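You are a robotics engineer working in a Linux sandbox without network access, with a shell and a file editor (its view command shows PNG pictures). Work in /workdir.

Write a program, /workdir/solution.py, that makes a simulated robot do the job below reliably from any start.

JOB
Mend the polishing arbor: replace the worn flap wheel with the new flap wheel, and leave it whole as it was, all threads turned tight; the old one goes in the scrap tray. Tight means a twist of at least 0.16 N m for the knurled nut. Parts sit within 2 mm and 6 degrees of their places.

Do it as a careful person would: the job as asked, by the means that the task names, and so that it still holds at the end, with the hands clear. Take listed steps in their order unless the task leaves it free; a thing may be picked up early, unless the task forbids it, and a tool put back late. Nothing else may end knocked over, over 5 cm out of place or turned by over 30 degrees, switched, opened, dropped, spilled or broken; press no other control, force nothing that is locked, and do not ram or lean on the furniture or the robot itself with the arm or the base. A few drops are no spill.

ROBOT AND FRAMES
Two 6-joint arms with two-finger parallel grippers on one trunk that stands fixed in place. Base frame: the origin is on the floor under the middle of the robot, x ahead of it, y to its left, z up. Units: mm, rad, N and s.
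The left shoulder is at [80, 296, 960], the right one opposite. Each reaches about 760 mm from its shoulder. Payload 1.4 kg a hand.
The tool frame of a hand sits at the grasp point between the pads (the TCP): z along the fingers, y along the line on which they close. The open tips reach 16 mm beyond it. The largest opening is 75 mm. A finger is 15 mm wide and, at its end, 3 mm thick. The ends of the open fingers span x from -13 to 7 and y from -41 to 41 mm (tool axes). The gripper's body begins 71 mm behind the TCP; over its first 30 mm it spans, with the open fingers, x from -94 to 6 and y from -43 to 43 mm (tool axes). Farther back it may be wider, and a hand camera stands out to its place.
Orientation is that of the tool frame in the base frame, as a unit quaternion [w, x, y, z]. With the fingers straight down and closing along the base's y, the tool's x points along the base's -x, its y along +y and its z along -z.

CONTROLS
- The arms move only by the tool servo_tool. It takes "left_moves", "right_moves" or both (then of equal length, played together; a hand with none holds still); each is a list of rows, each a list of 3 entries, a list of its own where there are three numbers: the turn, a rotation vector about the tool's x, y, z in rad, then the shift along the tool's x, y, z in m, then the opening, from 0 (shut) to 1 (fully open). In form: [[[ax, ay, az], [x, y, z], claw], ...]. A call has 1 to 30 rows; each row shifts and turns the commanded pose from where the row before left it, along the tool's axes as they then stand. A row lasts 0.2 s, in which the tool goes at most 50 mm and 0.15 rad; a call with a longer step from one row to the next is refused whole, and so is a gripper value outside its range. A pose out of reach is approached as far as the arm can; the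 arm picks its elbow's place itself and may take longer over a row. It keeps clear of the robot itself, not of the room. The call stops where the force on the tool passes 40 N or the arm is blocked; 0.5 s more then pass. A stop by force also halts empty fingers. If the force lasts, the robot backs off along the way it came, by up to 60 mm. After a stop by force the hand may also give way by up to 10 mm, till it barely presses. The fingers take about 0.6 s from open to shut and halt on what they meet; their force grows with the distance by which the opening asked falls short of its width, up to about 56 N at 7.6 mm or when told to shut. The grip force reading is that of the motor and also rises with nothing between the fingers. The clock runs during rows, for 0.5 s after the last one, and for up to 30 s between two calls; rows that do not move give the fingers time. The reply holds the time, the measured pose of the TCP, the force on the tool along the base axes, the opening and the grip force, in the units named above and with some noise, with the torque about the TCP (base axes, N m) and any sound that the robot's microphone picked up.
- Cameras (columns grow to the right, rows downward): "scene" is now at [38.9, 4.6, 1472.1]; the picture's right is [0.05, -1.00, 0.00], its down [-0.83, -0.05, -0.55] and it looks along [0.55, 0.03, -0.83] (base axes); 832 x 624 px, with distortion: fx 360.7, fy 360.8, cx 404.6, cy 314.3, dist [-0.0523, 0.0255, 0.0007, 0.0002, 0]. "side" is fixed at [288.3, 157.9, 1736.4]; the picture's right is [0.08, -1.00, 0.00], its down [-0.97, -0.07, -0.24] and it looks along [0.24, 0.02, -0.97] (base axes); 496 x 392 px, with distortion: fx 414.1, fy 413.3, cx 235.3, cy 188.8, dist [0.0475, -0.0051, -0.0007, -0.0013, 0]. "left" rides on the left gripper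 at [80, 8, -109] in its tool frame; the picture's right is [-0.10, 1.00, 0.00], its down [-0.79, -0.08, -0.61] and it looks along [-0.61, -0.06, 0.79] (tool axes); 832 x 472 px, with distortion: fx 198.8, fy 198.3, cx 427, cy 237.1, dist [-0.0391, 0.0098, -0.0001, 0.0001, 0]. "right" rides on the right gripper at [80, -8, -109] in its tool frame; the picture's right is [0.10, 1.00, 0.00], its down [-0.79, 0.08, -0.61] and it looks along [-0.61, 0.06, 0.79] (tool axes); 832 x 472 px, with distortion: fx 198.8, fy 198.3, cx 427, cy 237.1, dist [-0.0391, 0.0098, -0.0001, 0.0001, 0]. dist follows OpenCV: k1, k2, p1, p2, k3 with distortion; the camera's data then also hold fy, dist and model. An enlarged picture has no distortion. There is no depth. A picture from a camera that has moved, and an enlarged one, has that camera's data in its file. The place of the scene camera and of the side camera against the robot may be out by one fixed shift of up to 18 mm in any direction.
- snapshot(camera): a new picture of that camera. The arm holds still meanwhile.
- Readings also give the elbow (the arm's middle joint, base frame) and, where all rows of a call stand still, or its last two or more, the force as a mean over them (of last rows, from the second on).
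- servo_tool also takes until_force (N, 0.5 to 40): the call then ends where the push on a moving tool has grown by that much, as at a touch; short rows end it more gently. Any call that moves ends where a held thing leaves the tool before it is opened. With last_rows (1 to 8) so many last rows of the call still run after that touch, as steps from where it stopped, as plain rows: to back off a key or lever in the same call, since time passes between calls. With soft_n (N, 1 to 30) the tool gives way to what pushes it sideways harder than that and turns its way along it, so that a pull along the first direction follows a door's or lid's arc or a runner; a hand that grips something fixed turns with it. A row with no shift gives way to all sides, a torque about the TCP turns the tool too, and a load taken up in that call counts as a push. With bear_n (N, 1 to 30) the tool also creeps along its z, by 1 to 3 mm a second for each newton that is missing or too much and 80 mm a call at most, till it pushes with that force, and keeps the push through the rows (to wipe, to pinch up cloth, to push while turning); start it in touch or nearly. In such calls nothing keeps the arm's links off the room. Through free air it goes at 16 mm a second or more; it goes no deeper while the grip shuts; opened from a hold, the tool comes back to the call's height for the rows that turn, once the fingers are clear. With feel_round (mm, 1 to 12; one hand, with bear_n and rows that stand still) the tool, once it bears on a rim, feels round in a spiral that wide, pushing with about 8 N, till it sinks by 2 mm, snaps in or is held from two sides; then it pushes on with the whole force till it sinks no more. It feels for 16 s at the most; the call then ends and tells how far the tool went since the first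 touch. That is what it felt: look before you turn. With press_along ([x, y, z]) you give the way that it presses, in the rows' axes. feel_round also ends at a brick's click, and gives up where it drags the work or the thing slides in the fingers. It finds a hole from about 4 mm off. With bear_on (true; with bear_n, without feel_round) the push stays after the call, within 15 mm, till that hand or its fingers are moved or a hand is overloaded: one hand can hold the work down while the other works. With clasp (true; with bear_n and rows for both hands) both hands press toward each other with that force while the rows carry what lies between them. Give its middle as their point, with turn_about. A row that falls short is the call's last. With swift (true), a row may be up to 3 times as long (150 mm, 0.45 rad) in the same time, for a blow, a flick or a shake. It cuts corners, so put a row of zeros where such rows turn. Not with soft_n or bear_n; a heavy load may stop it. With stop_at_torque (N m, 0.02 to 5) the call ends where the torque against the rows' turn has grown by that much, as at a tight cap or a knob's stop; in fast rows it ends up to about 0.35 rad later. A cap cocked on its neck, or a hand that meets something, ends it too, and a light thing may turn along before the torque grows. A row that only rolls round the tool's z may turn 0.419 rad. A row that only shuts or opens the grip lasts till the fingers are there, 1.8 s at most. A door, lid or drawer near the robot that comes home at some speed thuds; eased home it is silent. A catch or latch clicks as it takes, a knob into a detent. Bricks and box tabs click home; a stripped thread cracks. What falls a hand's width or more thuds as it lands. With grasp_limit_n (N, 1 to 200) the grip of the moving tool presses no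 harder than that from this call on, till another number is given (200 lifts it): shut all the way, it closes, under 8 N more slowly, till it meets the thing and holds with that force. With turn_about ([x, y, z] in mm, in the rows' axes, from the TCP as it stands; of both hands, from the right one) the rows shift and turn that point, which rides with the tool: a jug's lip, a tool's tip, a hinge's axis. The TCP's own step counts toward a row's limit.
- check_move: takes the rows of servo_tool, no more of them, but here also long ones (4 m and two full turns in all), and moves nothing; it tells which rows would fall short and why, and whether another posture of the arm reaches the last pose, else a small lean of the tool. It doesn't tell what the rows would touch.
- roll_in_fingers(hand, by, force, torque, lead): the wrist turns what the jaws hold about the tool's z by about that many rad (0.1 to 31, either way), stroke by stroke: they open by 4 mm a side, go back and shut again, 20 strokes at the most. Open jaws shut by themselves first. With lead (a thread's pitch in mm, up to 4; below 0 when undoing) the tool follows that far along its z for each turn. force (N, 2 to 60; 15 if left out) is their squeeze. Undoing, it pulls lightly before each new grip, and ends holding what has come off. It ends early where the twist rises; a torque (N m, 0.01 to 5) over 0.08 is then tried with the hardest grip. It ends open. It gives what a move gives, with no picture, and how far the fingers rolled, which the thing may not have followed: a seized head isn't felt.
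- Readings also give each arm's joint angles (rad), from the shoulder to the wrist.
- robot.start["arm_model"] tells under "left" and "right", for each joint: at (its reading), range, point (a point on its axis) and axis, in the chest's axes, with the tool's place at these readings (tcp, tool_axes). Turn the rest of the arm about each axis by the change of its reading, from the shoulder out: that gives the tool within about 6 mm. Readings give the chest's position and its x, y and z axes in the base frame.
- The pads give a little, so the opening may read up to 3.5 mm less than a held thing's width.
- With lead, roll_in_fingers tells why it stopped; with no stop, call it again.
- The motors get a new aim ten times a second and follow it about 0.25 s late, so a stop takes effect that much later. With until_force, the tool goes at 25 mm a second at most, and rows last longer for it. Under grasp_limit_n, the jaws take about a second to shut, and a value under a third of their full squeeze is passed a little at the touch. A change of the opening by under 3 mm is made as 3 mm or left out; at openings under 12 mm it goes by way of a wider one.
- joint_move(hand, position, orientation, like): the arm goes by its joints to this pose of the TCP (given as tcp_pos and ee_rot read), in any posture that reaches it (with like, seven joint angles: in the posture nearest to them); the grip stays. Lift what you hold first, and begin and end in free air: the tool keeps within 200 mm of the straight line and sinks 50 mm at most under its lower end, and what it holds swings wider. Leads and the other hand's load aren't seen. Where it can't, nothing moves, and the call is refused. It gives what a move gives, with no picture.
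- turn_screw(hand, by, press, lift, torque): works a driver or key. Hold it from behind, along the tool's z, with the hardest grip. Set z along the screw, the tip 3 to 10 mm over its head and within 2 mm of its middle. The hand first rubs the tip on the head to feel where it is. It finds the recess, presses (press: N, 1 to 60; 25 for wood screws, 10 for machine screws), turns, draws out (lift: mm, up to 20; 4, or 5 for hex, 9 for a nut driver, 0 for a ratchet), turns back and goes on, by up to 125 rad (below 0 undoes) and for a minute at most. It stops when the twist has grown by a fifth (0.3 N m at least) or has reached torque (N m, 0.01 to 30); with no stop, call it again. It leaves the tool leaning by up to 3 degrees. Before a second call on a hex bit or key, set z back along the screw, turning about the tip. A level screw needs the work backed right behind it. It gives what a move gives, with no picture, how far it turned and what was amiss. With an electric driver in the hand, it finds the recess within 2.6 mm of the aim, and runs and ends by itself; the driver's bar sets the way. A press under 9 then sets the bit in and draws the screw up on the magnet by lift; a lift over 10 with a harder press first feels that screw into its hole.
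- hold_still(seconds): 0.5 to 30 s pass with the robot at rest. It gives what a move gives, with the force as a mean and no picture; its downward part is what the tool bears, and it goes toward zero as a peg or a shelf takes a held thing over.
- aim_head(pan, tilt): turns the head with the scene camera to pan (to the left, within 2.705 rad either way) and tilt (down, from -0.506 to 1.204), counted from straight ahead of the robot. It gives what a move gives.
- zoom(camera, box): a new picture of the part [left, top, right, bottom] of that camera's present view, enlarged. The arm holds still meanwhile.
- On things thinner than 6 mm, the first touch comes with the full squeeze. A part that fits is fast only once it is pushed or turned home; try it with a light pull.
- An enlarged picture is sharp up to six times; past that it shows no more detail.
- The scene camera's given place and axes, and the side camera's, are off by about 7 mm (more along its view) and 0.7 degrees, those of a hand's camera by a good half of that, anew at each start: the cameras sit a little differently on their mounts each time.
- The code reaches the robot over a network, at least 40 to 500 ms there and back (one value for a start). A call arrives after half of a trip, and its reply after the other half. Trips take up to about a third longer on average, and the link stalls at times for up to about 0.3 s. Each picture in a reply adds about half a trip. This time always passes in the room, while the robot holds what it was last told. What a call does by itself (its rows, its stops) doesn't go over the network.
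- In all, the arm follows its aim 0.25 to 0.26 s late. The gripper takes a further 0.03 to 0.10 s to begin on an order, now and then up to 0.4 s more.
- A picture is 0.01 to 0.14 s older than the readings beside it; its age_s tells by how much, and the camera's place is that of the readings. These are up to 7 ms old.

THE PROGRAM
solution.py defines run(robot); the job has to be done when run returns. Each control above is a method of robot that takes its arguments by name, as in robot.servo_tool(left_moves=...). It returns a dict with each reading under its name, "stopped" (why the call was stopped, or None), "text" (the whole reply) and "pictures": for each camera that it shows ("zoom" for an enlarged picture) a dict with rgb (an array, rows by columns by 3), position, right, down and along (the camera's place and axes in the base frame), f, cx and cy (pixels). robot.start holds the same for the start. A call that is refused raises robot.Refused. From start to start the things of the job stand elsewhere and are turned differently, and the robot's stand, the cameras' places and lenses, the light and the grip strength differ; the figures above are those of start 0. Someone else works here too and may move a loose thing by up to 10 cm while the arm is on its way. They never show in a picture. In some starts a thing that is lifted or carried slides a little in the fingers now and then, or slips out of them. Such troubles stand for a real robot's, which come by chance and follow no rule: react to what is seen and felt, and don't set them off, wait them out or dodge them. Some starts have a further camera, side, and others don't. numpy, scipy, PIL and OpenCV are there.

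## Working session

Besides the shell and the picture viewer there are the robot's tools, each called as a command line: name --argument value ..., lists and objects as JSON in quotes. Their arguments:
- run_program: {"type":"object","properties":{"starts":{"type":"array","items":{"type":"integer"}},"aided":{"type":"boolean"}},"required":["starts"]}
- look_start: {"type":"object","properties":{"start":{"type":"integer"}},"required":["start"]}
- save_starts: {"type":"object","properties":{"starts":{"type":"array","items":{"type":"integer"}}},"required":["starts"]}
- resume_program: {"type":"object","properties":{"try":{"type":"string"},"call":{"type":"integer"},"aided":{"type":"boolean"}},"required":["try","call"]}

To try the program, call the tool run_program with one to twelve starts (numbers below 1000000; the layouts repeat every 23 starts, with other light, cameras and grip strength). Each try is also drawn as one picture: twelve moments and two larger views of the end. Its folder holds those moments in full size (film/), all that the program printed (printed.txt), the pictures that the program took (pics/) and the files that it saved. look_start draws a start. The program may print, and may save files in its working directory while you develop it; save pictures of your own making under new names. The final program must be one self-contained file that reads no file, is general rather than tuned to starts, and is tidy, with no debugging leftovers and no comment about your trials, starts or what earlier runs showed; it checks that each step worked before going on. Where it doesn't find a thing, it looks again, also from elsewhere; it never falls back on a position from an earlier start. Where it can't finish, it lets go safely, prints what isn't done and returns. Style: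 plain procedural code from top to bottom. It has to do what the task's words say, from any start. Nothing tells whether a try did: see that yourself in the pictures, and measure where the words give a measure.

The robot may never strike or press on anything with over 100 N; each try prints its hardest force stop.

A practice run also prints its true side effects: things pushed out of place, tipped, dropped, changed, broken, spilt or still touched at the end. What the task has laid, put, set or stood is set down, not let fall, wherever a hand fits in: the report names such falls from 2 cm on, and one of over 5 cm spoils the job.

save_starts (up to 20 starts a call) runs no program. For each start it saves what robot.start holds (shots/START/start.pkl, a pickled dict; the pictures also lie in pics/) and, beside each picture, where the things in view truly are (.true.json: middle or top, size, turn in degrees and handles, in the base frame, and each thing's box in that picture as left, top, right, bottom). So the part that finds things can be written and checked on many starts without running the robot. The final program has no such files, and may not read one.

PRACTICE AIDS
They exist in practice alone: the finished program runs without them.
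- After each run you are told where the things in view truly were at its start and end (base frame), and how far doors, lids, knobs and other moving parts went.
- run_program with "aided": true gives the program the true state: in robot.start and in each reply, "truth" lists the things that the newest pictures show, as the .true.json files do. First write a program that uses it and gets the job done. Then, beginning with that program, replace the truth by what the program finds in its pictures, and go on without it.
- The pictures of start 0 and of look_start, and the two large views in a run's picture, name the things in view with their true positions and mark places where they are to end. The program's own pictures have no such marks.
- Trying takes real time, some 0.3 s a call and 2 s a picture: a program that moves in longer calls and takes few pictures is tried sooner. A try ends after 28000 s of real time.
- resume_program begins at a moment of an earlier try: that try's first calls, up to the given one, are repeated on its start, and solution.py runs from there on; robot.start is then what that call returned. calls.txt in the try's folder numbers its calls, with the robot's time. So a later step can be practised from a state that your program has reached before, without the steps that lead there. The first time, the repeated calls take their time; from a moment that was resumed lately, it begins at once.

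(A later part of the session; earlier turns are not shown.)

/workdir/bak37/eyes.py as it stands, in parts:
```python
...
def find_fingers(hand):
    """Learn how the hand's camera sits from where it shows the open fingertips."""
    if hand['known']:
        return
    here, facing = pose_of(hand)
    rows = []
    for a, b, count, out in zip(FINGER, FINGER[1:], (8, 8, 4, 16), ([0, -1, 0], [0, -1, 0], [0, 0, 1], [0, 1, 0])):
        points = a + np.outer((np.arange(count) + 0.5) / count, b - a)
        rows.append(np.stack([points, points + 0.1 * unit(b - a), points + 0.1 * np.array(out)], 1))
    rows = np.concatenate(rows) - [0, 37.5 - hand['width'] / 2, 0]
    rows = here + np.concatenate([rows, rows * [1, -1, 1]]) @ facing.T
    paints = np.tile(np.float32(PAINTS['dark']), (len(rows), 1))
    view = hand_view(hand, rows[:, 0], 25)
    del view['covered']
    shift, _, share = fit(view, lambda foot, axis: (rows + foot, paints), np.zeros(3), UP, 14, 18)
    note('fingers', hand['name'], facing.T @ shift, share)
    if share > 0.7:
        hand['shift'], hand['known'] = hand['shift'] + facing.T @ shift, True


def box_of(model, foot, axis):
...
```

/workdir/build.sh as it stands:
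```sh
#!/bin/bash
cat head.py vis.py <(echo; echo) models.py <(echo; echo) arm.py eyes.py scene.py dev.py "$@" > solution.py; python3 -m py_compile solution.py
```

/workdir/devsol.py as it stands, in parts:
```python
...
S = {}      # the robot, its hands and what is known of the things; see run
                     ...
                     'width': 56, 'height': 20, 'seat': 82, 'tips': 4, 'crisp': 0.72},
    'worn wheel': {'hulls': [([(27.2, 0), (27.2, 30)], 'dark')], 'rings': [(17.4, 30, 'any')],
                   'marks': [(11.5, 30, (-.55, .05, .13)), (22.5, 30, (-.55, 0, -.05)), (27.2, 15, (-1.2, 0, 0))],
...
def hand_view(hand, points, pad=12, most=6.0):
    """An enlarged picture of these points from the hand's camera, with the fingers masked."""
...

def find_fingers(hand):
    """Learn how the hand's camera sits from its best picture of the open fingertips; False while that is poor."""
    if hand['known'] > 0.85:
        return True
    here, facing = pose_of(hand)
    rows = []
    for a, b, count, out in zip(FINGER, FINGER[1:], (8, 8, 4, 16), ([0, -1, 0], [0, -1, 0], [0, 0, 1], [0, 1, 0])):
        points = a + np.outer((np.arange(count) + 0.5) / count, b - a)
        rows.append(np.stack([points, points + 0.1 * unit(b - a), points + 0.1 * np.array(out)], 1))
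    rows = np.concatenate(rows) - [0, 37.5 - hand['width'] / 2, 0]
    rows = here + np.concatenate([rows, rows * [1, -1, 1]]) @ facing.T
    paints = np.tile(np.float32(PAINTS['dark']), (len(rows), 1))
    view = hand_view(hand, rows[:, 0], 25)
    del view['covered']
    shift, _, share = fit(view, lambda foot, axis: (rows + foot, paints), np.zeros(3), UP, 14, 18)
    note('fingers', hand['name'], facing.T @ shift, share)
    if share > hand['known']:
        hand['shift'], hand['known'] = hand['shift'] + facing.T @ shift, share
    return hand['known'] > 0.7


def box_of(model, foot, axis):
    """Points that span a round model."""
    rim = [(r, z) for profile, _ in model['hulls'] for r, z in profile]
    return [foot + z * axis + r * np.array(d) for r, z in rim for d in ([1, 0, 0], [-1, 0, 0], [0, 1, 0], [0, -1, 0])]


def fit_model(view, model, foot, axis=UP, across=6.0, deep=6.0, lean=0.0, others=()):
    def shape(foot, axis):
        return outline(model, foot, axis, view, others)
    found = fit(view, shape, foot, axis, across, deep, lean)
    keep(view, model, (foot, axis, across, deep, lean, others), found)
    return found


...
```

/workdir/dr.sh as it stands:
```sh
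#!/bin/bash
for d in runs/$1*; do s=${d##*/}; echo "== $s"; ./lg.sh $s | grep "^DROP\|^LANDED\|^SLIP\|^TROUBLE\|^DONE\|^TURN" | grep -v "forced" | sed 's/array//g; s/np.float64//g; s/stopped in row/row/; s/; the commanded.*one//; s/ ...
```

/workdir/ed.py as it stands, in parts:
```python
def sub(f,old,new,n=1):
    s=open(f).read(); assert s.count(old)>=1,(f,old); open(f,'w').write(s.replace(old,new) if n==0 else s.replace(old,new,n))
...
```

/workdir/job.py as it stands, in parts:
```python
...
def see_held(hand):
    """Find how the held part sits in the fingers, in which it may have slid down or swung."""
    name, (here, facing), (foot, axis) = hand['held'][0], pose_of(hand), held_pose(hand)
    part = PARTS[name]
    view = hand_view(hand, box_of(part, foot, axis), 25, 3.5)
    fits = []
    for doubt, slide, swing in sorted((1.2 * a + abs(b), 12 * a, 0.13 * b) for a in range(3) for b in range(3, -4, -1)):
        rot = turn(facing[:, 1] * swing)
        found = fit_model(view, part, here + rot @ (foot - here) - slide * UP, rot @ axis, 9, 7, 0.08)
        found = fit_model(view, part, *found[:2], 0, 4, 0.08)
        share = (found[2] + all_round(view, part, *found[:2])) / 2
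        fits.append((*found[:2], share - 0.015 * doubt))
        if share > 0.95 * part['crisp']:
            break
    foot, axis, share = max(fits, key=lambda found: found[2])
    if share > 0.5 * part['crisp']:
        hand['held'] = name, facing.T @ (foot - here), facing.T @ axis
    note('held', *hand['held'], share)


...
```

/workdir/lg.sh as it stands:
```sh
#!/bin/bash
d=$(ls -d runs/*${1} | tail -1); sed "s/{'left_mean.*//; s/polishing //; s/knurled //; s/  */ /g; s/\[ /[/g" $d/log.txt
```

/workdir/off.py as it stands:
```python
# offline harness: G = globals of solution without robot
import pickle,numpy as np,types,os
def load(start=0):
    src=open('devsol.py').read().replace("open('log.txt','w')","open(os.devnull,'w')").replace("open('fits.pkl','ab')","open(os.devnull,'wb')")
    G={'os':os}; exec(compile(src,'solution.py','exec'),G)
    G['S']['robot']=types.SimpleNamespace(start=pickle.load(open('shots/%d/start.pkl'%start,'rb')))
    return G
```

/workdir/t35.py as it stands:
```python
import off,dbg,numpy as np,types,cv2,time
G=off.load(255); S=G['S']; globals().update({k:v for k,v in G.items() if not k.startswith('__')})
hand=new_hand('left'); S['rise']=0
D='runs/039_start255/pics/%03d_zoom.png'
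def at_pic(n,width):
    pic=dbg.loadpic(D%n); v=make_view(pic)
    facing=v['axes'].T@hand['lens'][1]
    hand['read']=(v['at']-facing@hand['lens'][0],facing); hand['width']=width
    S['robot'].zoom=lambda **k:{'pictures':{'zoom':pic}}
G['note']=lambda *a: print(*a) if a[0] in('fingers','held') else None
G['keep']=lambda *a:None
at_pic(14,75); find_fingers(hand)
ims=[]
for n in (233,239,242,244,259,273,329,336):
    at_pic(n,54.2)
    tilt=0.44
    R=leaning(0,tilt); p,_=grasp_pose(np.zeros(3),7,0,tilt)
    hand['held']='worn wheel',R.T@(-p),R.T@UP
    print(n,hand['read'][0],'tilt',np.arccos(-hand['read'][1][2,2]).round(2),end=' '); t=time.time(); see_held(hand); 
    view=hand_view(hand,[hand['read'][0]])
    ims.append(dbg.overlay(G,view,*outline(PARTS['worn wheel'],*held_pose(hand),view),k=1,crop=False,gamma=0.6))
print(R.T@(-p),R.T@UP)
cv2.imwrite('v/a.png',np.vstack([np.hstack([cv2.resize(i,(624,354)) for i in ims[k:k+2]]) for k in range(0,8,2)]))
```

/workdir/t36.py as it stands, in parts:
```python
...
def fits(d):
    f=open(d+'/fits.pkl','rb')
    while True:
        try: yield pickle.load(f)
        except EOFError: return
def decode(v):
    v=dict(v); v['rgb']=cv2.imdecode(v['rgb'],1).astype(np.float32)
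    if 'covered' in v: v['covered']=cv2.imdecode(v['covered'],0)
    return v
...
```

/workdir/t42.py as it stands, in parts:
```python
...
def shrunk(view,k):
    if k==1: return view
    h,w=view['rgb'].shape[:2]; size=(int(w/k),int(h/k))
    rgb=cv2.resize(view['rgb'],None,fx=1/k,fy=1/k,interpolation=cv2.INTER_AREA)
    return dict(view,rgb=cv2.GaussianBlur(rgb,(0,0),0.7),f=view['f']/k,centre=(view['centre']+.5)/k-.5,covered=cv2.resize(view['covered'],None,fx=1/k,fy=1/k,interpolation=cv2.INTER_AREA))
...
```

```bash
cd /workdir && cat > e13.py <<'EOF'
from ed import sub,between
sub('job.py','''    view = hand_view(hand, box_of(part, foot, axis), 25, 3.5)
''','''    view = hand_view(hand, box_of(part, foot, axis), 25, 3.5)
    if name == 'worn wheel':
        view = shrunk(view, 3)      # which evens out its ragged flaps
''')
sub('job.py',"if share > 0.95 * part['crisp']:\n            break\n    foot, axis, share = max(fits, key=lambda found: found[2])\n    if share > 0.5 * part['crisp']:","if share > 0.7:\n            break\n    foot, axis, share = max(fits, key=lambda found: found[2])\n    if share > 0.36:")
sub('models.py',"'rings': [(17.4, 30, 'any')],","'rings': [(17.4, 30, 'any'), (5.1, 30, 'dark')],")
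sub('eyes.py','''def find_fingers(hand):''','''def shrunk(view, times):
    """A hand's view with so many times fewer pixels each way."""
    rgb, covered = (cv2.resize(view[key], None, fx=1 / times, fy=1 / times, interpolation=cv2.INTER_AREA)
                    for key in ('rgb', 'covered'))
    return dict(view, rgb=cv2.GaussianBlur(rgb, (0, 0), 0.7), covered=covered,
                f=view['f'] / times, centre=(view['centre'] + 0.5) / times - 0.5)


def find_fingers(hand):''')
EOF
python3 e13.py && ./build.sh job.py && cp solution.py devsol.py && cp final.py solution.py && python3 t35.py && cat > t44.py <<'EOF'
# effect of the bore ring on the other fits of the worn wheel
from t36 import *
import collections
S['rise']=0
def one(d):
    cv2.setNumThreads(1); out=[]
    for k,(v,model,args,found) in enumerate(fits(d)):
        rings=[r for r in model.get('rings',[]) if r[0]==17.4]
        if not rings or args[2:4]==(9,7) or args[2]==0 or found[2]<0.35: continue
        if len(model['hulls'])>5: continue
        m=dict(model,rings=model['rings']+[(5.1,rings[0][1],'dark')]); view=decode(v)
        a=fit_model(view,model,*args); b=fit_model(view,m,*args)
        out.append((('arbor' if len(model['hulls'])>1 else 'loose')+('H' if 'covered' in v else 'S')+model['hulls'][0][1],a[2],b[2],np.linalg.norm(a[0]-b[0]),np.degrees(np.arccos(min(1,a[1]@b[1])))))
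    return out
with Pool(2) as p: R=sum(p.map(one,sorted(glob.glob('runs/044_*')+glob.glob('runs/038_*')),1),[])
for kind in sorted({r[0] for r in R}):
    A=np.array([r[1:] for r in R if r[0]==kind]); print(kind,len(A),'old',np.percentile(A[:,0],[0,10,50]),'new',np.percentile(A[:,1],[0,10,50]),'d',np.percentile(A[:,2],[50,90,100]),'ang',np.percentile(A[:,3],[50,90,100]))
EOF
python3 t44.py
```

```text
fingers left [ 5.45 -0.98 -2.18] 0.7083333333333334
233 [522.4  170.45 851.31] tilt 0.48 held worn wheel [18.8   1.27 50.84] [-0.43 -0.01 -0.9 ] 0.7858028772394401
239 [522.62 172.83 821.25] tilt 0.47 held worn wheel [ 3.95 -0.21 23.36] [-0.43  0.02 -0.9 ] 0.6699358191521994
242 [522.82 173.59 909.55] tilt 0.46 held worn wheel [12.11 -0.83 45.18] [-0.39  0.   -0.92] 0.8384077651778968
244 [323.28 -25.75 823.88] tilt 0.83 held worn wheel [12.21 -0.72 44.85] [-0.39 -0.   -0.92] 0.8336931411710247
259 [327.67 -25.51 813.62] tilt 0.89 held worn wheel [12.74 -0.55 44.44] [-0.4  -0.   -0.92] 0.8479522000349968
273 [325.33 -25.88 811.8 ] tilt 0.9 held worn wheel [13.25 -0.47 43.94] [-0.4  -0.   -0.91] 0.7968029254141157
329 [264.25 262.55 941.69] tilt 0.59 held worn wheel [14.03 -0.44 43.3 ] [-0.42  0.   -0.91] 0.8274617580091183
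336 [251.98 267.49 833.06] tilt 0.6 held worn wheel [15.31 -0.26 42.07] [-0.44  0.   -0.9 ] 0.6570747607788583
[ 6.56  0.   22.94] [-0.43  0.   -0.9 ]
arborHdark 40 old [0.67 0.7  0.75] new [0.67 0.7  0.73] d [0.31 0.64 0.8 ] ang [0.43 1.05 1.39]
looseHdark 39 old [0.45 0.5  0.61] new [0.46 0.54 0.6 ] d [0.7  2.83 8.57] ang [1.38 2.18 4.46]
looseSdark 2 old [0.6  0.61 0.65] new [0.65 0.65 0.65] d [2.43 3.8  4.15] ang [0. 0. 0.]
looseSgreen 24 old [0.53 0.63 0.7 ] new [0.6  0.62 0.69] d [1.27 4.48 7.21] ang [0. 0. 0.]
```

```bash
cd /workdir && ./build.sh job.py exp10.py
```

```text
(no output)
```

run_program --starts '[320,321,322,323,324,325,326,327,328,329]' --aided true

```text
start 320: the program ran to its end; ended at 862 s after 314 calls; force stops 0; side effects: arbor flange on the floor; picture: runs/045_start320/film.png
truly, at the start (base frame, mm): polishing arbor middle [503.0, 47.0, 804.0], turned -37.0 degrees; new flap wheel middle [597.0, 277.0, 755.0], turned 174.0 degrees; fleece wheel middle [503.0, 47.0, 832.0], turned -37.0 degrees; arbor flange middle [503.0, 47.0, 847.0], turned -37.0 degrees; knurled nut middle [503.0, 47.0, 861.0], turned -37.0 degrees; worn flap wheel middle [503.0, 47.0, 807.0], turned -37.0 degrees; scrap tray top [535.0, -310.0, 744.0], turned -90.0 degrees; polishing compound bar middle [475.0, 380.0, 750.0], turned -79.0 degrees; scrap tray middle [535.0, -310.0, 757.0], turned -90.0 degrees
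truly, at the end (base frame, mm): polishing arbor middle [504.0, 47.0, 804.0], turned -36.0 degrees; new flap wheel middle [597.0, 277.0, 755.0], turned 174.0 degrees; fleece wheel middle [504.0, 47.0, 832.0], turned -36.0 degrees; arbor flange middle [-313.0, 601.0, 5.0], turned 41.0 degrees; knurled nut middle [475.0, 176.0, 748.0], turned 99.0 degrees; worn flap wheel middle [504.0, 47.0, 807.0], turned -36.0 degrees; scrap tray top [535.0, -310.0, 744.0], turned -90.0 degrees; polishing compound bar middle [475.0, 380.0, 750.0], turned -79.0 degrees; small flap wheel middle [555.0, -460.0, 750.0], turned -103.0 degrees
Stopped: not found: flange. Not done: flange to the table, fleece wheel to the table, worn wheel to the tray, new wheel to the arbor, fleece wheel to the arbor, flange to the arbor, nut to the arbor.

start 321: the program ran to its end; ended at 1114 s after 726 calls; force stops 0; side effects: none; picture: runs/045_start321/film.png
truly, at the start (base frame, mm): polishing arbor middle [405.0, 185.0, 804.0], turned -53.0 degrees; new flap wheel middle [515.0, -71.0, 755.0], turned -69.0 degrees; fleece wheel middle [405.0, 185.0, 832.0], turned -53.0 degrees; arbor flange middle [405.0, 185.0, 847.0], turned -53.0 degrees; knurled nut middle [405.0, 185.0, 861.0], turned -53.0 degrees; worn flap wheel middle [405.0, 185.0, 807.0], turned -53.0 degrees; scrap tray top [435.0, -360.0, 744.0], turned -90.0 degrees; polishing compound bar middle [375.0, 330.0, 750.0], turned -79.0 degrees; scrap tray middle [435.0, -360.0, 757.0], turned -90.0 degrees
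truly, at the end (base frame, mm): polishing arbor middle [401.0, 186.0, 804.0], turned -56.0 degrees; new flap wheel middle [401.0, 187.0, 807.0], turned -42.0 degrees; fleece wheel middle [401.0, 187.0, 832.0], turned 149.0 degrees; arbor flange middle [401.0, 187.0, 847.0], turned -123.0 degrees; knurled nut middle [401.0, 186.0, 861.0], turned -177.0 degrees; worn flap wheel middle [435.0, -367.0, 759.0], turned 23.0 degrees; scrap tray top [435.0, -360.0, 744.0], turned -90.0 degrees; polishing compound bar middle [375.0, 330.0, 750.0], turned -79.0 degrees; small flap wheel middle [455.0, -510.0, 750.0], turned -103.0 degrees; scrap tray middle [435.0, -360.0, 757.0], turned -90.0 degrees

start 322: the program ran to its end; ended at 1074 s after 458 calls; force stops 0; side effects: arbor flaps on the floor; picture: runs/045_start322/film.png
truly, at the start (base frame, mm): polishing arbor middle [451.0, 165.0, 804.0], turned -92.0 degrees; new flap wheel middle [591.0, 58.0, 755.0], turned 146.0 degrees; fleece wheel middle [451.0, 165.0, 832.0], turned -92.0 degrees; arbor flange middle [451.0, 165.0, 847.0], turned -92.0 degrees; knurled nut middle [451.0, 165.0, 861.0], turned -92.0 degrees; worn flap wheel middle [451.0, 165.0, 807.0], turned -92.0 degrees; scrap tray top [535.0, -110.0, 744.0], turned -90.0 degrees; polishing compound bar middle [475.0, 580.0, 750.0], turned -79.0 degrees; scrap tray middle [535.0, -110.0, 757.0], turned -90.0 degrees; small flap wheel middle [555.0, -260.0, 750.0], turned -103.0 degrees
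truly, at the end (base frame, mm): polishing arbor middle [451.0, 166.0, 804.0], turned -91.0 degrees; new flap wheel middle [-3369.0, 1307.0, 15.0], turned -13.0 degrees; fleece wheel middle [455.0, 423.0, 750.0], turned -55.0 degrees; arbor flange middle [365.0, 176.0, 745.0], turned -100.0 degrees; knurled nut middle [447.0, 304.0, 748.0], turned 62.0 degrees; worn flap wheel middle [538.0, -110.0, 759.0], turned -125.0 degrees; scrap tray top [535.0, -110.0, 744.0], turned -90.0 degrees; polishing compound bar middle [475.0, 580.0, 750.0], turned -79.0 degrees
Stopped: not found: new wheel. Not done: new wheel to the arbor, fleece wheel to the arbor, flange to the arbor, nut to the arbor.

start 323: the program ran to its end; ended at 1357 s after 685 calls; force stops 0; side effects: none; picture: runs/045_start323/film.png
truly, at the start (base frame, mm): polishing arbor middle [423.0, 26.0, 804.0], turned -60.0 degrees; new flap wheel middle [448.0, 157.0, 755.0], turned -41.0 degrees; fleece wheel middle [423.0, 26.0, 832.0], turned -60.0 degrees; arbor flange middle [423.0, 26.0, 847.0], turned -60.0 degrees; knurled nut middle [423.0, 26.0, 861.0], turned -60.0 degrees; worn flap wheel middle [423.0, 26.0, 807.0], turned -60.0 degrees; scrap tray top [598.0, -124.0, 744.0], turned -45.0 degrees; leaflet middle [575.0, 290.0, 873.0], turned -41.0 degrees; scrap tray middle [598.0, -124.0, 757.0], turned -45.0 degrees
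truly, at the end (base frame, mm): polishing arbor middle [421.0, 28.0, 804.0], turned -58.0 degrees; new flap wheel middle [421.0, 28.0, 807.0], turned -78.0 degrees; fleece wheel middle [421.0, 28.0, 832.0], turned 22.0 degrees; arbor flange middle [421.0, 28.0, 847.0], turned -86.0 degrees; knurled nut middle [421.0, 28.0, 861.0], turned -129.0 degrees; worn flap wheel middle [597.0, -122.0, 759.0], turned -93.0 degrees; scrap tray top [598.0, -124.0, 744.0], turned -45.0 degrees; dust mask middle [315.0, 682.0, 772.0], turned -25.0 degrees; leaflet middle [575.0, 290.0, 873.0], turned -41.0 degrees

start 324: the program ran to its end; ended at 419 s after 229 calls; force stops 0; side effects: none; picture: runs/045_start324/film.png
truly, at the start (base frame, mm): polishing arbor middle [527.0, 174.0, 804.0], turned -69.0 degrees; new flap wheel middle [409.0, 75.0, 755.0], turned 91.0 degrees; fleece wheel middle [527.0, 174.0, 832.0], turned -69.0 degrees; arbor flange middle [527.0, 174.0, 847.0], turned -69.0 degrees; knurled nut middle [527.0, 174.0, 861.0], turned -69.0 degrees; worn flap wheel middle [527.0, 174.0, 807.0], turned -69.0 degrees; scrap tray top [435.0, -210.0, 744.0], turned -90.0 degrees; scrap tray middle [435.0, -210.0, 757.0], turned -90.0 degrees; polishing compound bar middle [375.0, 480.0, 750.0], turned -79.0 degrees; small flap wheel middle [455.0, -360.0, 750.0], turned -103.0 degrees
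truly, at the end (base frame, mm): polishing arbor middle [526.0, 175.0, 804.0], turned -67.0 degrees; new flap wheel middle [409.0, 75.0, 755.0], turned 91.0 degrees; fleece wheel middle [389.0, 267.0, 750.0], turned -58.0 degrees; arbor flange middle [501.0, 302.0, 745.0], turned -51.0 degrees; knurled nut middle [439.0, 168.0, 748.0], turned -16.0 degrees; worn flap wheel middle [526.0, 174.0, 807.0], turned -77.0 degrees; scrap tray top [435.0, -210.0, 744.0], turned -90.0 degrees; polishing compound bar middle [375.0, 480.0, 750.0], turned -79.0 degrees; small flap wheel middle [455.0, -360.0, 750.0], turned -103.0 degrees; scrap tray middle [435.0, -210.0, 757.0], turned -90.0 degrees
Stopped: the worn wheel is out of reach. Not done: worn wheel to the tray, new wheel to the arbor, fleece wheel to the arbor, flange to the arbor, nut to the arbor.

start 325: the program ran to its end; ended at 1518 s after 935 calls; force stops 0; side effects: none; picture: runs/045_start325/film.png
truly, at the start (base frame, mm): polishing arbor middle [411.0, 62.0, 804.0], turned -125.0 degrees; new flap wheel middle [550.0, 21.0, 755.0], turned -49.0 degrees; fleece wheel middle [411.0, 62.0, 832.0], turned -125.0 degrees; arbor flange middle [411.0, 62.0, 847.0], turned -125.0 degrees; knurled nut middle [411.0, 62.0, 861.0], turned -125.0 degrees; worn flap wheel middle [411.0, 62.0, 807.0], turned -125.0 degrees; scrap tray top [476.0, -125.0, 744.0], turned -46.0 degrees; scrap tray middle [476.0, -125.0, 757.0], turned -46.0 degrees; small flap wheel middle [138.0, -364.0, 750.0], turned -148.0 degrees; leaflet middle [626.0, -306.0, 873.0], turned -139.0 degrees
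truly, at the end (base frame, mm): polishing arbor middle [407.0, 59.0, 804.0], turned -11.0 degrees; new flap wheel middle [408.0, 59.0, 807.0], turned -29.0 degrees; fleece wheel middle [407.0, 59.0, 832.0], turned -19.0 degrees; arbor flange middle [407.0, 59.0, 847.0], turned -59.0 degrees; knurled nut middle [407.0, 59.0, 861.0], turned -133.0 degrees; worn flap wheel middle [480.0, -119.0, 759.0], turned -129.0 degrees; scrap tray top [476.0, -125.0, 744.0], turned -46.0 degrees; small flap wheel middle [138.0, -364.0, 750.0], turned -148.0 degrees

start 326: the program ran to its end; ended at 1132 s after 690 calls; force stops 0; side effects: none; picture: runs/045_start326/film.png
truly, at the start (base frame, mm): polishing arbor middle [482.0, 94.0, 804.0], turned -124.0 degrees; new flap wheel middle [358.0, 45.0, 755.0], turned -12.0 degrees; fleece wheel middle [482.0, 94.0, 832.0], turned -124.0 degrees; arbor flange middle [482.0, 94.0, 847.0], turned -124.0 degrees; knurled nut middle [482.0, 94.0, 861.0], turned -124.0 degrees; worn flap wheel middle [482.0, 94.0, 807.0], turned -124.0 degrees; scrap tray top [435.0, -310.0, 744.0], turned -90.0 degrees; polishing compound bar middle [375.0, 380.0, 750.0], turned -79.0 degrees; scrap tray middle [435.0, -310.0, 757.0], turned -90.0 degrees; leaflet middle [663.0, 68.0, 873.0], turned -94.0 degrees
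truly, at the end (base frame, mm): polishing arbor middle [474.0, 98.0, 804.0], turned -124.0 degrees; new flap wheel middle [474.0, 98.0, 807.0], turned 7.0 degrees; fleece wheel middle [474.0, 98.0, 832.0], turned 97.0 degrees; arbor flange middle [474.0, 98.0, 847.0], turned -113.0 degrees; knurled nut middle [474.0, 98.0, 861.0], turned -3.0 degrees; worn flap wheel middle [443.0, -310.0, 759.0], turned 118.0 degrees; scrap tray top [435.0, -310.0, 744.0], turned -90.0 degrees; polishing compound bar middle [375.0, 380.0, 750.0], turned -79.0 degrees; small flap wheel middle [455.0, -460.0, 750.0], turned -103.0 degrees; scrap tray middle [435.0, -310.0, 757.0], turned -90.0 degrees

start 327: the program ran to its end; ended at 1128 s after 702 calls; force stops 0; side effects: none; picture: runs/045_start327/film.png
truly, at the start (base frame, mm): polishing arbor middle [366.0, 136.0, 804.0], turned -34.0 degrees; new flap wheel middle [470.0, -5.0, 755.0], turned -124.0 degrees; fleece wheel middle [366.0, 136.0, 832.0], turned -34.0 degrees; arbor flange middle [366.0, 136.0, 847.0], turned -34.0 degrees; knurled nut middle [366.0, 136.0, 861.0], turned -34.0 degrees; worn flap wheel middle [366.0, 136.0, 807.0], turned -34.0 degrees; scrap tray top [385.0, -260.0, 744.0], turned -90.0 degrees; scrap tray middle [385.0, -260.0, 757.0], turned -90.0 degrees; polishing compound bar middle [325.0, 430.0, 750.0], turned -79.0 degrees
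truly, at the end (base frame, mm): polishing arbor middle [375.0, 129.0, 804.0], turned -32.0 degrees; new flap wheel middle [376.0, 130.0, 807.0], turned -128.0 degrees; fleece wheel middle [376.0, 129.0, 832.0], turned -110.0 degrees; arbor flange middle [375.0, 129.0, 847.0], turned 1.0 degrees; knurled nut middle [307.0, -181.0, 755.0], turned -68.0 degrees; worn flap wheel middle [395.0, -261.0, 759.0], turned -75.0 degrees; scrap tray top [385.0, -260.0, 744.0], turned -90.0 degrees; polishing compound bar middle [325.0, 430.0, 750.0], turned -79.0 degrees; small flap wheel middle [405.0, -410.0, 750.0], turned -103.0 degrees; scrap tray middle [385.0, -260.0, 757.0], turned -90.0 degrees
Stopped: the nut has tipped over out of reach. Not done: nut to the arbor.

start 328: the program ran to its end; ended at 479 s after 270 calls; force stops 0; side effects: none; picture: runs/045_start328/film.png
truly, at the start (base frame, mm): polishing arbor middle [516.0, 34.0, 804.0], turned -77.0 degrees; new flap wheel middle [471.0, 253.0, 755.0], turned 8.0 degrees; fleece wheel middle [516.0, 34.0, 832.0], turned -77.0 degrees; arbor flange middle [516.0, 34.0, 847.0], turned -77.0 degrees; knurled nut middle [516.0, 34.0, 861.0], turned -77.0 degrees; worn flap wheel middle [516.0, 34.0, 807.0], turned -77.0 degrees; scrap tray top [485.0, -310.0, 744.0], turned -90.0 degrees; polishing compound bar middle [425.0, 380.0, 750.0], turned -79.0 degrees; scrap tray middle [485.0, -310.0, 757.0], turned -90.0 degrees
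truly, at the end (base frame, mm): polishing arbor middle [516.0, 33.0, 804.0], turned -76.0 degrees; new flap wheel middle [471.0, 253.0, 755.0], turned 8.0 degrees; fleece wheel middle [365.0, 184.0, 750.0], turned -68.0 degrees; arbor flange middle [379.0, -28.0, 745.0], turned -92.0 degrees; knurled nut middle [391.0, 83.0, 748.0], turned 165.0 degrees; worn flap wheel middle [516.0, 33.0, 807.0], turned -76.0 degrees; scrap tray top [485.0, -310.0, 744.0], turned -90.0 degrees; polishing compound bar middle [425.0, 380.0, 750.0], turned -79.0 degrees; small flap wheel middle [505.0, -460.0, 750.0], turned -103.0 degrees; scrap tray middle [485.0, -310.0, 757.0], turned -90.0 degrees
Stopped: the worn wheel is out of reach. Not done: worn wheel to the tray, new wheel to the arbor, fleece wheel to the arbor, flange to the arbor, nut to the arbor.

start 329: the program ran to its end; ended at 1581 s after 1006 calls; force stops 1, the hardest at 40 N; side effects: none; picture: runs/045_start329/film.png
truly, at the start (base frame, mm): polishing arbor middle [482.0, 87.0, 804.0], turned -116.0 degrees; new flap wheel middle [555.0, 340.0, 755.0], turned -3.0 degrees; fleece wheel middle [482.0, 87.0, 832.0], turned -116.0 degrees; arbor flange middle [482.0, 87.0, 847.0], turned -116.0 degrees; knurled nut middle [482.0, 87.0, 861.0], turned -116.0 degrees; worn flap wheel middle [482.0, 87.0, 807.0], turned -116.0 degrees; scrap tray top [485.0, -160.0, 744.0], turned -90.0 degrees; scrap tray middle [485.0, -160.0, 757.0], turned -90.0 degrees; polishing compound bar middle [425.0, 530.0, 750.0], turned -79.0 degrees; small flap wheel middle [505.0, -310.0, 750.0], turned -103.0 degrees
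truly, at the end (base frame, mm): polishing arbor middle [483.0, 88.0, 804.0], turned -116.0 degrees; new flap wheel middle [483.0, 88.0, 807.0], turned -48.0 degrees; fleece wheel middle [483.0, 88.0, 832.0], turned -126.0 degrees; arbor flange middle [483.0, 88.0, 847.0], turned 112.0 degrees; knurled nut middle [483.0, 88.0, 861.0], turned -49.0 degrees; worn flap wheel middle [497.0, -162.0, 759.0], turned -136.0 degrees; scrap tray top [485.0, -160.0, 744.0], turned -90.0 degrees; polishing compound bar middle [425.0, 530.0, 750.0], turned -79.0 degrees; small flap wheel middle [505.0, -310.0, 750.0], turned -103.0 degrees
```

```bash
cd /workdir && cp final.py solution.py; ./dr.sh 045; for s in 324 328; do ./lg.sh 045_start$s | grep -A40 "^DROP worn" | grep -v "^ \. " | cut -c1-170 | head -34; done
```

```text
== 045_start320
DROP flange 500 41 903 ->   -313 601 5. 0 found None None
TROUBLE not found: flange
== 045_start321
DROP nut 403 189 872 ->   406 185 870 0 found on
SLIP nut the nut does not lift
DROP flange 494 338 769 ->   495 339 745 0 found 492 344 740 None
DROP fleece 403 190 902 ->   525 150 750 180 found 523 156 740 None
DROP worn 405 189 897 ->   475 149 755 180 found 473 154 740 None
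DROP flange 395 192 867 ->   308 228 745 180 found 307 232 740 None
DROP nut 403 42 880 ->   396 37 748 0 found 396 42 740 None
DONE
== 045_start322
SLIP nut row 11 left hand: the held thing left the tool
DROP flange 447 165 903 ->   365 176 745 180 found 362 176 740 None
DROP worn 454 162 900 ->   452 165 807 0 found on
DROP new 446 166 870 ->   -3369 1307 15 0 found None None
TROUBLE not found: new
== 045_start323
DROP nut 415 20 879 ->   382 115 748 180 found 378 106 740 None
DROP flange 281 32 761 ->   293 55 745 0 found 291 46 740 None
DROP new 417 18 883 ->   421 27 807 0 found on
DROP fleece 395 68 902 ->   341 77 750 0 found 338 68 740 None
DROP flange 415 21 879 ->   422 27 847 0 found on
DROP nut 417 19 870 ->   422 27 861 180 found on
TURN OVER 860
DONE
== 045_start324
DROP nut 523 174 879 ->   439 168 748 180 found 439 166 740 None
DROP worn 530 169 897 ->   526 174 807 0 found 565 185 740 None
TROUBLE the worn is out of reach
== 045_start325
DROP nut 411 73 872 ->   411 62 870 0 found on
      2 SLIP nut the nut does not lift
DROP flange 495 197 736 ->   495 193 745 0 found 496 202 740 0.01 -0. 1.
DROP fleece 594 146 747 ->   593 142 750 0 found 592 152 740 None
SLIP worn row 12 left hand: the held thing left the tool
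DROP worn 411 66 899  ->   407 59 807 0 found on
DROP fleece 584 149 806 ->   581 145 750 0 found 580 155 740 None
DROP flange 404 72 869 ->   361 -13 745 180 found 363 -1.14 740 None
DROP nut 294 -28 858 ->   290 -43 748 0 found 293 -31 740 None
DONE
== 045_start326
DROP nut 480 99 871 ->   482 94 870 0 found on
DROP fleece 473 102 901 ->   473 98 832 0 found on
DROP worn 315 -92 818 ->   310 -100 755 0 found 310 -89 740 None
DROP new 471 103 865  ->   473 98 807 0 found on
DROP fleece 472 106 877  ->   478 275 750 180 found 480 280 740 None
DROP flange 380 150 902 ->   382 145 745 0 found 384 152 740 None
DONE
== 045_start327
DROP nut 362 135 879 ->   285 160 755 90 found 287 162 740 -0.2 0.98 0.06
DROP flange 303 -27 812 ->   306 -22 745 0 found 304 -20 740 None
DROP worn 376 125 897 ->   375 129 807 0 found on
DROP new 372 128 875 ->   376 129 807 0 found on
SLIP fleece a thing is not where it was
DROP fleece 373 128 877 ->   279 158 750 180 found 280 159 740 None
DROP flange 347 76 901 ->   345 80 745 0 found 344 80 740 None
DROP nut 372 131 885 ->   307 -181 755 90 found 303 -177 740 0.93 0.37 0.
TROUBLE the nut has tipped over out of reach
== 045_start328
DROP fleece 363 185 738 ->   365 184 750 0 found 370 191 740 None
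DROP worn 520 38 827 ->   516 33 807 0 found 553 43 740 None
TROUBLE the worn is out of reach
== 045_start329
SLIP flange row 11 left hand: the held thing left the tool
DROP fleece 479 86 902 ->   330 251 768 90 found 327 239 740 -0.14 -0.99 0.
DROP worn 484 83 898 ->   483 88 807 0 found on
DROP new 479 88 876 ->   483 89 807 0 found on
DROP fleece 480 84 883 ->   402 -8. 750 0 found 401 -15 740 None
DROP flange 477 89 876  ->   348 262 745 0 found 345 250 740 None
SLIP flange row 3 left hand: the force on the tool passed its limit at 40 N the readings are from af
DROP nut 477 86 877 ->   447 110 755 140 found 444 101 740 -0.55 0.34 0.76
SLIP nut row 5 left hand: the held thing left the tool
TURN OVER 1175
DONE
DROP worn wheel [530.07 169.72 897.24] arbor [528.64 169.85 744.09]
SLIP worn wheel forced t 394.5
 truth worn wheel [526, 174, 807] y-77 t0; arbor [526, 175, 804] y-67 t0;
candidate [448. -356. 740.] 0.446
 fit#158 [448. -356. 740.] -> [475.2 -369.63 713.47] [-0. 0.] 0.094
spot [448. -356. 740.] -> [475.2 -369.63 713.47] 0.094 0.188
candidate [788. 508. 740.] 0.395
 fit#159 [788. 508. 740.] -> [783.02 490.06 755.81] [-0. -0.] 0.071
spot [788. 508. 740.] -> [783.02 490.06 755.81] 0.071 0.418
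candidate [476. 300. 740.] 0.389
 fit#160 [476. 300. 740.] -> [461.17 286.22 754.77] [-0. -0.] 0.046
spot [476. 300. 740.] -> [461.17 286.22 754.77] 0.046 0.315
candidate [584. 200. 740.] 0.38
 fit#161 [584. 200. 740.] -> [574.12 195.25 744.81] [-0. 0.] 0.211
spot [584. 200. 740.] -> [574.12 195.25 744.81] 0.211 0.3
candidate [528. 172. 740.] 0.775
 fit#162 [528. 172. 740.] -> [528.83 173.48 737.83] [-0. 0.] 0.747
spot [528. 172. 740.] -> [528.83 173.48 737.83] 0.747 0.774
tray [444. -228. 740. 0.] -> [436. -212. 740. 156.] 0.829 1.0
candidate [408. 76. 740.] 0.705
 fit#163 [408. 76. 740.] -> [407.04 74.03 743.17] [-0. 0.] 0.988
spot [408. 76. 740.] -> [407.04 74.03 743.17] 0.988 0.801
candidate [444. 168. 740.] 0.72
 fit#164 [444. 168. 740.] -> [439.03 166.67 740.76] [-0. 0.] 0.966
spot [444. 168. 740.] -> [439.03 166.67 740.76] 0.966 0.787
candidate [504. 300. 740.] 0.918
 fit#165 [504. 300. 740.] -> [500. 298.81 745.94] [0. 0.] 0.785
spot [504. 300. 740.] -> [500. 298.81 745.94] 0.785 0.948
candidate [396. 268. 740.] 0.635
 fit#166 [396. 268. 740.] -> [389.68 266.42 742.19] [0. 0.] 0.936
spot [396. 268. 740.] -> [389.68 266.42 742.19] 0.936 0.806
candidate [576. 196. 740.] 0.401
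 fit#167 [576. 196. 740.] -> [536.92 175.69 778.9 ] [-0. 0.] 0.532
spot [576. 196. 740.] -> [536.92 175.69 778.9 ] 0.532 0.671
DROP worn wheel [520.24 38.17 827.51] arbor [517.98 37.78 735.52]
SLIP worn wheel forced t 453.5
 truth worn wheel [516, 33, 807] y-76 t0; arbor [516, 33, 804] y-76 t0;
candidate [372. 4. 740.] 0.433
 fit#189 [372. 4. 740.] -> [364.94 -3.97 756.62] [0. -0.] 0.057
spot [372. 4. 740.] -> [364.94 -3.97 756.62] 0.057 0.359
candidate [368. -40. 740.] 0.429
 fit#190 [368. -40. 740.] -> [359.71 -30.09 762.83] [-0. -0.] 0.043
spot [368. -40. 740.] -> [359.71 -30.09 762.83] 0.043 0.337
candidate [500. -432. 740.] 0.406
 fit#191 [500. -432. 740.] -> [517.99 -443.97 731.99] [0. -0.] 0.117
spot [500. -432. 740.] -> [517.99 -443.97 731.99] 0.117 0.151
candidate [488. 76. 740.] 0.384
 fit#192 [488. 76. 740.] -> [486.68 68.25 760.95] [-0. 0.] 0.174
spot [488. 76. 740.] -> [486.68 68.25 760.95] 0.174 0.255
candidate [520. 40. 740.] 0.738
 fit#193 [520. 40. 740.] -> [526.62 41.03 726.51] [0. -0.] 0.61
spot [520. 40. 740.] -> [526.62 41.03 726.51] 0.61 0.752
tray [500. -316. 740. 0.] -> [488. -294. 740. 156.] 0.747 1.0
candidate [476. 260. 740.] 0.713
 fit#194 [476. 260. 740.] -> [478.1 261.23 737.13] [-0. -0.] 1.0
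spot [476. 260. 740.] -> [478.1 261.23 737.13] 1.0 0.822
candidate [400. 92. 740.] 0.614
 fit#195 [400. 92. 740.] -> [398. 92.34 733.09] [-0. -0.] 1.0
spot [400. 92. 740.] -> [398. 92.34 733.09] 1.0 0.785
candidate [384. -16. 740.] 0.943
 fit#196 [384. -16. 740.] -> [384.91 -18.17 734.1 ] [-0. -0.] 0.808
spot [384. -16. 740.] -> [384.91 -18.17 734.1 ] 0.808 0.939
candidate [376. 192. 740.] 0.617
 fit#197 [376. 192. 740.] -> [372.8 193.12 735.14] [0. 0.] 0.907
spot [376. 192. 740.] -> [372.8 193.12 735.14] 0.907 0.844
candidate [564. 52. 740.] 0.387
 fit#198 [564. 52. 740.] -> [528.65 41.05 775.69] [-0. -0.] 0.553
spot [564. 52. 740.] -> [528.65 41.05 775.69] 0.553 0.655
```

```bash
cd /workdir && ./lg.sh 045_start329 | grep -B22 -A3 "^SLIP flange.*force" | grep -v "fit#" | cut -c1-190; echo; ./lg.sh 045_start325 | grep "truth.*arbor\|^SLIP\|^TAKE\|^DROP\|^PUT ON\|^SCREW" | sed 's/.*nut \[\(.*\)\] y\(.*\) t.*; arbor.* y\(.*\) t.*/n \1 \2 a \3/' | cut -c1-80 | awk '{printf "%s | ",$0} END{print ""}' | cut -c1-2600
```

```text
 . 828.2 l [421.8 197.6 758.7] lag [4.6 0.5 3.7] [-0.3 -0.5 0.2] w 38.8 F [0.3 0.1 4.4] M [0.04 0.13 -0.01] 
held flange [3.56 0.18 16.27] [-0.42 0.01 -0.91] 0.849
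 . 830.3 l [422.1 197.7 810.4] lag [-6.3 2.2 -10.4] [0.5 1.6 -0.1] w 38.8 F [0.9 0.1 -3.6] M [-0.01 -0.04 -0.02] 
 truth flange [427, 201, 796] y-39 t179;
held flange [3.29 0.18 16.69] [-0.42 0. -0.91] 0.861
PUT ON flange t 830.3
 . 833.5 l [476.3 90. 903.6] lag [0.7 2.9 3.9] [0.1 -0.3 0.8] w 38.8 F [1.8 -1.4 1. ] M [0.07 0.08 0.03] 
sight [0. 0. 0.] 0.621
arbor [480.48 85.5 743.48] skew [2.77 0.29 -0. ]
held flange [3.34 0.23 16.6 ] [-0.42 0. -0.91] 0.783
 left [0.61 -2.96 -10.63] [-0.73 -0.45 -0.2 ] sag [-1.95 0.79 -2.49]
 . 835.9 l [474.8 90.5 893.1] lag [-3.7 5.2 -3.1] [0.4 0.6 -0. ] w 38.8 F [-4.1 2.9 -1.2] M [-0.01 0. -0.04] 
DROP flange [477.94 89.37 876.5 ] arbor [480.48 85.5 743.48]
 . 837.0 l [477.5 89.3 896.4] lag [-1. 4. 0.2] [0.1 0.1 0.1] w 74.6 F [-2.7 1.3 -0.5] M [0.02 0.01 -0.03] 
SLIP flange forced t 837.0
 truth flange [348, 262, 746] y131 t0; arbor [483, 89, 804] y-116 t0;
 . 838.0 l [478.4 90.7 896.9] lag [-1.1 2.2 -2. ] [-0. 0. 0.1] w 74.6 F [-0.2 0.5 -0.6] M [-0.01 -0.04 0. ] 
 . 838.9 l [478.3 90.6 896.9] lag [-1.2 2.1 -2. ] [-0. 0. 0.1] w 74.6 F [-2.6 0.9 -0.4] M [0. 0. 0.] 
--
spot [236. 652. 740.] -> [239.17 664.16 724.08] 0.046 0.351
candidate [510.5 -166. 740. ] 0.38
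spot [510.5 -166. 740. ] -> [509.82 -171.2 725.58] 0.685 0.445
candidate [344. 248. 740.] 0.744
spot [344. 248. 740.] -> [356.33 259.34 714.54] 0.862 0.845
SURVEY [479.45 81.97 740. ] [488. -166. 740. 154.] {'nut': array([379.51, 164.29, 740. ]), 'worn wheel': array([500.47, -168. , 740. ]), 'flange': array([345.23, 250.41, 740. ])} {} ['new wh
LANDED flange (array([348., 262., 745.]), 0) found (array([345.23, 250.41, 740. ]), None)
PICK left flange (np.float64(-0.1724628088176392), 0.44) t 843.8
 . 851.1 l [232.3 471.2 1040.9] lag [-0.2 -0.2 0. ] [0. 0. 0.] w 74.6 F [-0.2 0.5 -0.6] M [0. 0.02 0. ] 
 . 854.6 l [339.8 251.3 814.4] lag [3.5 0.2 4. ] [-0.5 -0.4 0.9] w 74.6 F [-0.6 0.4 2.7] M [-0.03 0.05 0.01] 
sight [6. 12. 0.] 0.72
 . 856.6 l [341.7 260.7 777.4] lag [3.9 -2.1 2.8] [-0.2 -0.3 0.2] w 74.6 F [0. -0.9 2.7] M [0.06 0.09 0.01] 
sight [-3. 3. 0.] 0.703
 truth flange [348, 262, 745] y131 t0;
 . 858.8 l [340.7 262.1 759.2] lag [3.1 -3.8 5.8] [-0.5 -0.2 -0.1] w 74.6 F [-1.3 -0.2 1.2] M [0.15 -0.02 0.03] stopped in row 3 (left hand): the force on the tool passed its limit at 40 N (
SLIP flange stopped in row 3 (left hand): the force on the tool passed its limit at 40 N (the readings are from after the stop); the commanded pose is now the measured one t 858.8
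 truth flange [348, 262, 745] y131 t0; arbor [483, 89, 804] y-116 t0;
 . 859.9 l [340.7 262.1 759.2] lag [0. -0. -0.] [-0. -0. 0.] w 74.6 F [-1.3 -0.1 2. ] M [0.1 -0.02 0.04] {'stops so far': '1, the hardest at 40 N'}
 . 860.8 l [340.7 262.1 759.2] lag [0. -0. -0.] [-0. -0. 0.] w 74.6 F [0.1 -0.8 0.4] M [0.14 -0.05 0.04] {'stops so far': '1, the hardest at 40 N'}

n 411, 62, 862 -6 a -125 | n 411, 62, 862 115 a -125 | n 411, 62, 863 -125 a -125 | n 411, 62, 863 -4 a -125 | n 411, 62, 864 116 a -125 | n 411, 62, 864 -124 a -125 | n 411, 62, 865 -3 a -125 | n 411, 62, 865 117 a -125 | n 411, 62, 866 -122 a -125 | n 411, 62, 866 -2 a -125 | n 412, 62, 867 119 a -125 | n 411, 62, 867 -121 a -125 | n 412, 62, 868 -1 a -125 | n 412, 62, 868 120 a -125 | n 412, 62, 869 -120 a -125 | n 412, 62, 869 1 a -125 | n 412, 62, 870 121 a -125 | n 411, 62, 870 -119 a -124 | n 411, 62, 870 1 a -124 | TAKE nut t 260.5 | n 410, 63, 877 1 a -124 | DROP nut [411.22 73.33 872.07] arbor [413.15 72.25 736.18] | SLIP nut forced t 285.9 | n 411, 62, 870 2 a -124 | TAKE nut t 293.1 | n 404, 67, 870 2 a -119 | SLIP nut the nut does not lift t 321.3 | n 404, 67, 870 2 a -119 | n 404, 65, 870 121 a -8 | n 406, 61, 870 -121 a 111 | n 409, 58, 870 -1 a -130 | n 412, 55, 870 117 a -11 | TAKE nut t 413.6 | n 407, 59, 870 118 a -10 | SLIP nut the nut does not lift t 438.5 | n 407, 59, 870 118 a -10 | n 407, 58, 871 -122 a -10 | n 407, 58, 871 0 a -10 | n 407, 58, 871 121 a -10 | n 407, 58, 871 -119 a -10 | TAKE nut t 527.5 | n 405, 60, 878 -120 a -10 | n 405, 60, 887 -120 a -10 | TAKE flange t 562.9 |  truth flange [407, 59, 854] y-10 t1; arbor [407, 59, 804] y-10 t0; |  truth flange [407, 59, 885] y-10 t1; arbor [407, 59, 804] y-10 t0; | DROP flange [495.77 197.4 736.96] arbor [408.97 68.44 736.03] | SLIP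 flange forced t 590.3 |  truth flange [495, 193, 745] y10 t0; arbor [407, 59, 804] y-10 t0; | TAKE fleece wheel t 727.4 |  truth fleece wheel [408, 59, 843] y-10 t1; arbor [407, 59, 804] y-10 t0; |  truth fleece wheel [409, 58, 892] y-10 t0; arbor [407, 59, 804] y-10 t0; | DROP fleece wheel [594.46 146. 747.04] arbor [409.21 68.69 735.84] | SLIP fleece wheel forced t 759.4 |  truth fleece wheel [593, 142, 750] y8 t0; arbor [407, 59, 804] y-10 t0; | TAKE worn wheel t 767.2 |  truth worn wheel [407, 59, 814] y-10 t1; arbor [407, 59, 804] y-10 t0; | SLIP worn wheel stopped in row 12 (left hand): the held thing left the tool; the |  truth worn wheel [407, 59, 807] y-11 t0; arbor [407, 59, 804] y-10 t0; | TAKE worn wheel t 804.9 |  truth worn wheel [407, 59, 815] y-11 t0; arbor [407, 59, 804] y-10 t0; |  truth worn wheel [407, 58, 894] y-11 t1; arbor [407, 59, 804] y-10 t0; | DROP worn wheel [411.29 66.5 899.1 ] arbor [408.98 66.25 733.99] | SLIP worn wheel forced t 853.5 |  truth worn wheel [407, 59, 807] y-13 t0; arbor [407, 59, 804] y-10 t0; | TAKE worn wheel t 860.3 |  truth worn wheel [408, 59, 815] y-13 t1; arbor [407, 59, 804] y-10 t0; |  truth 
```

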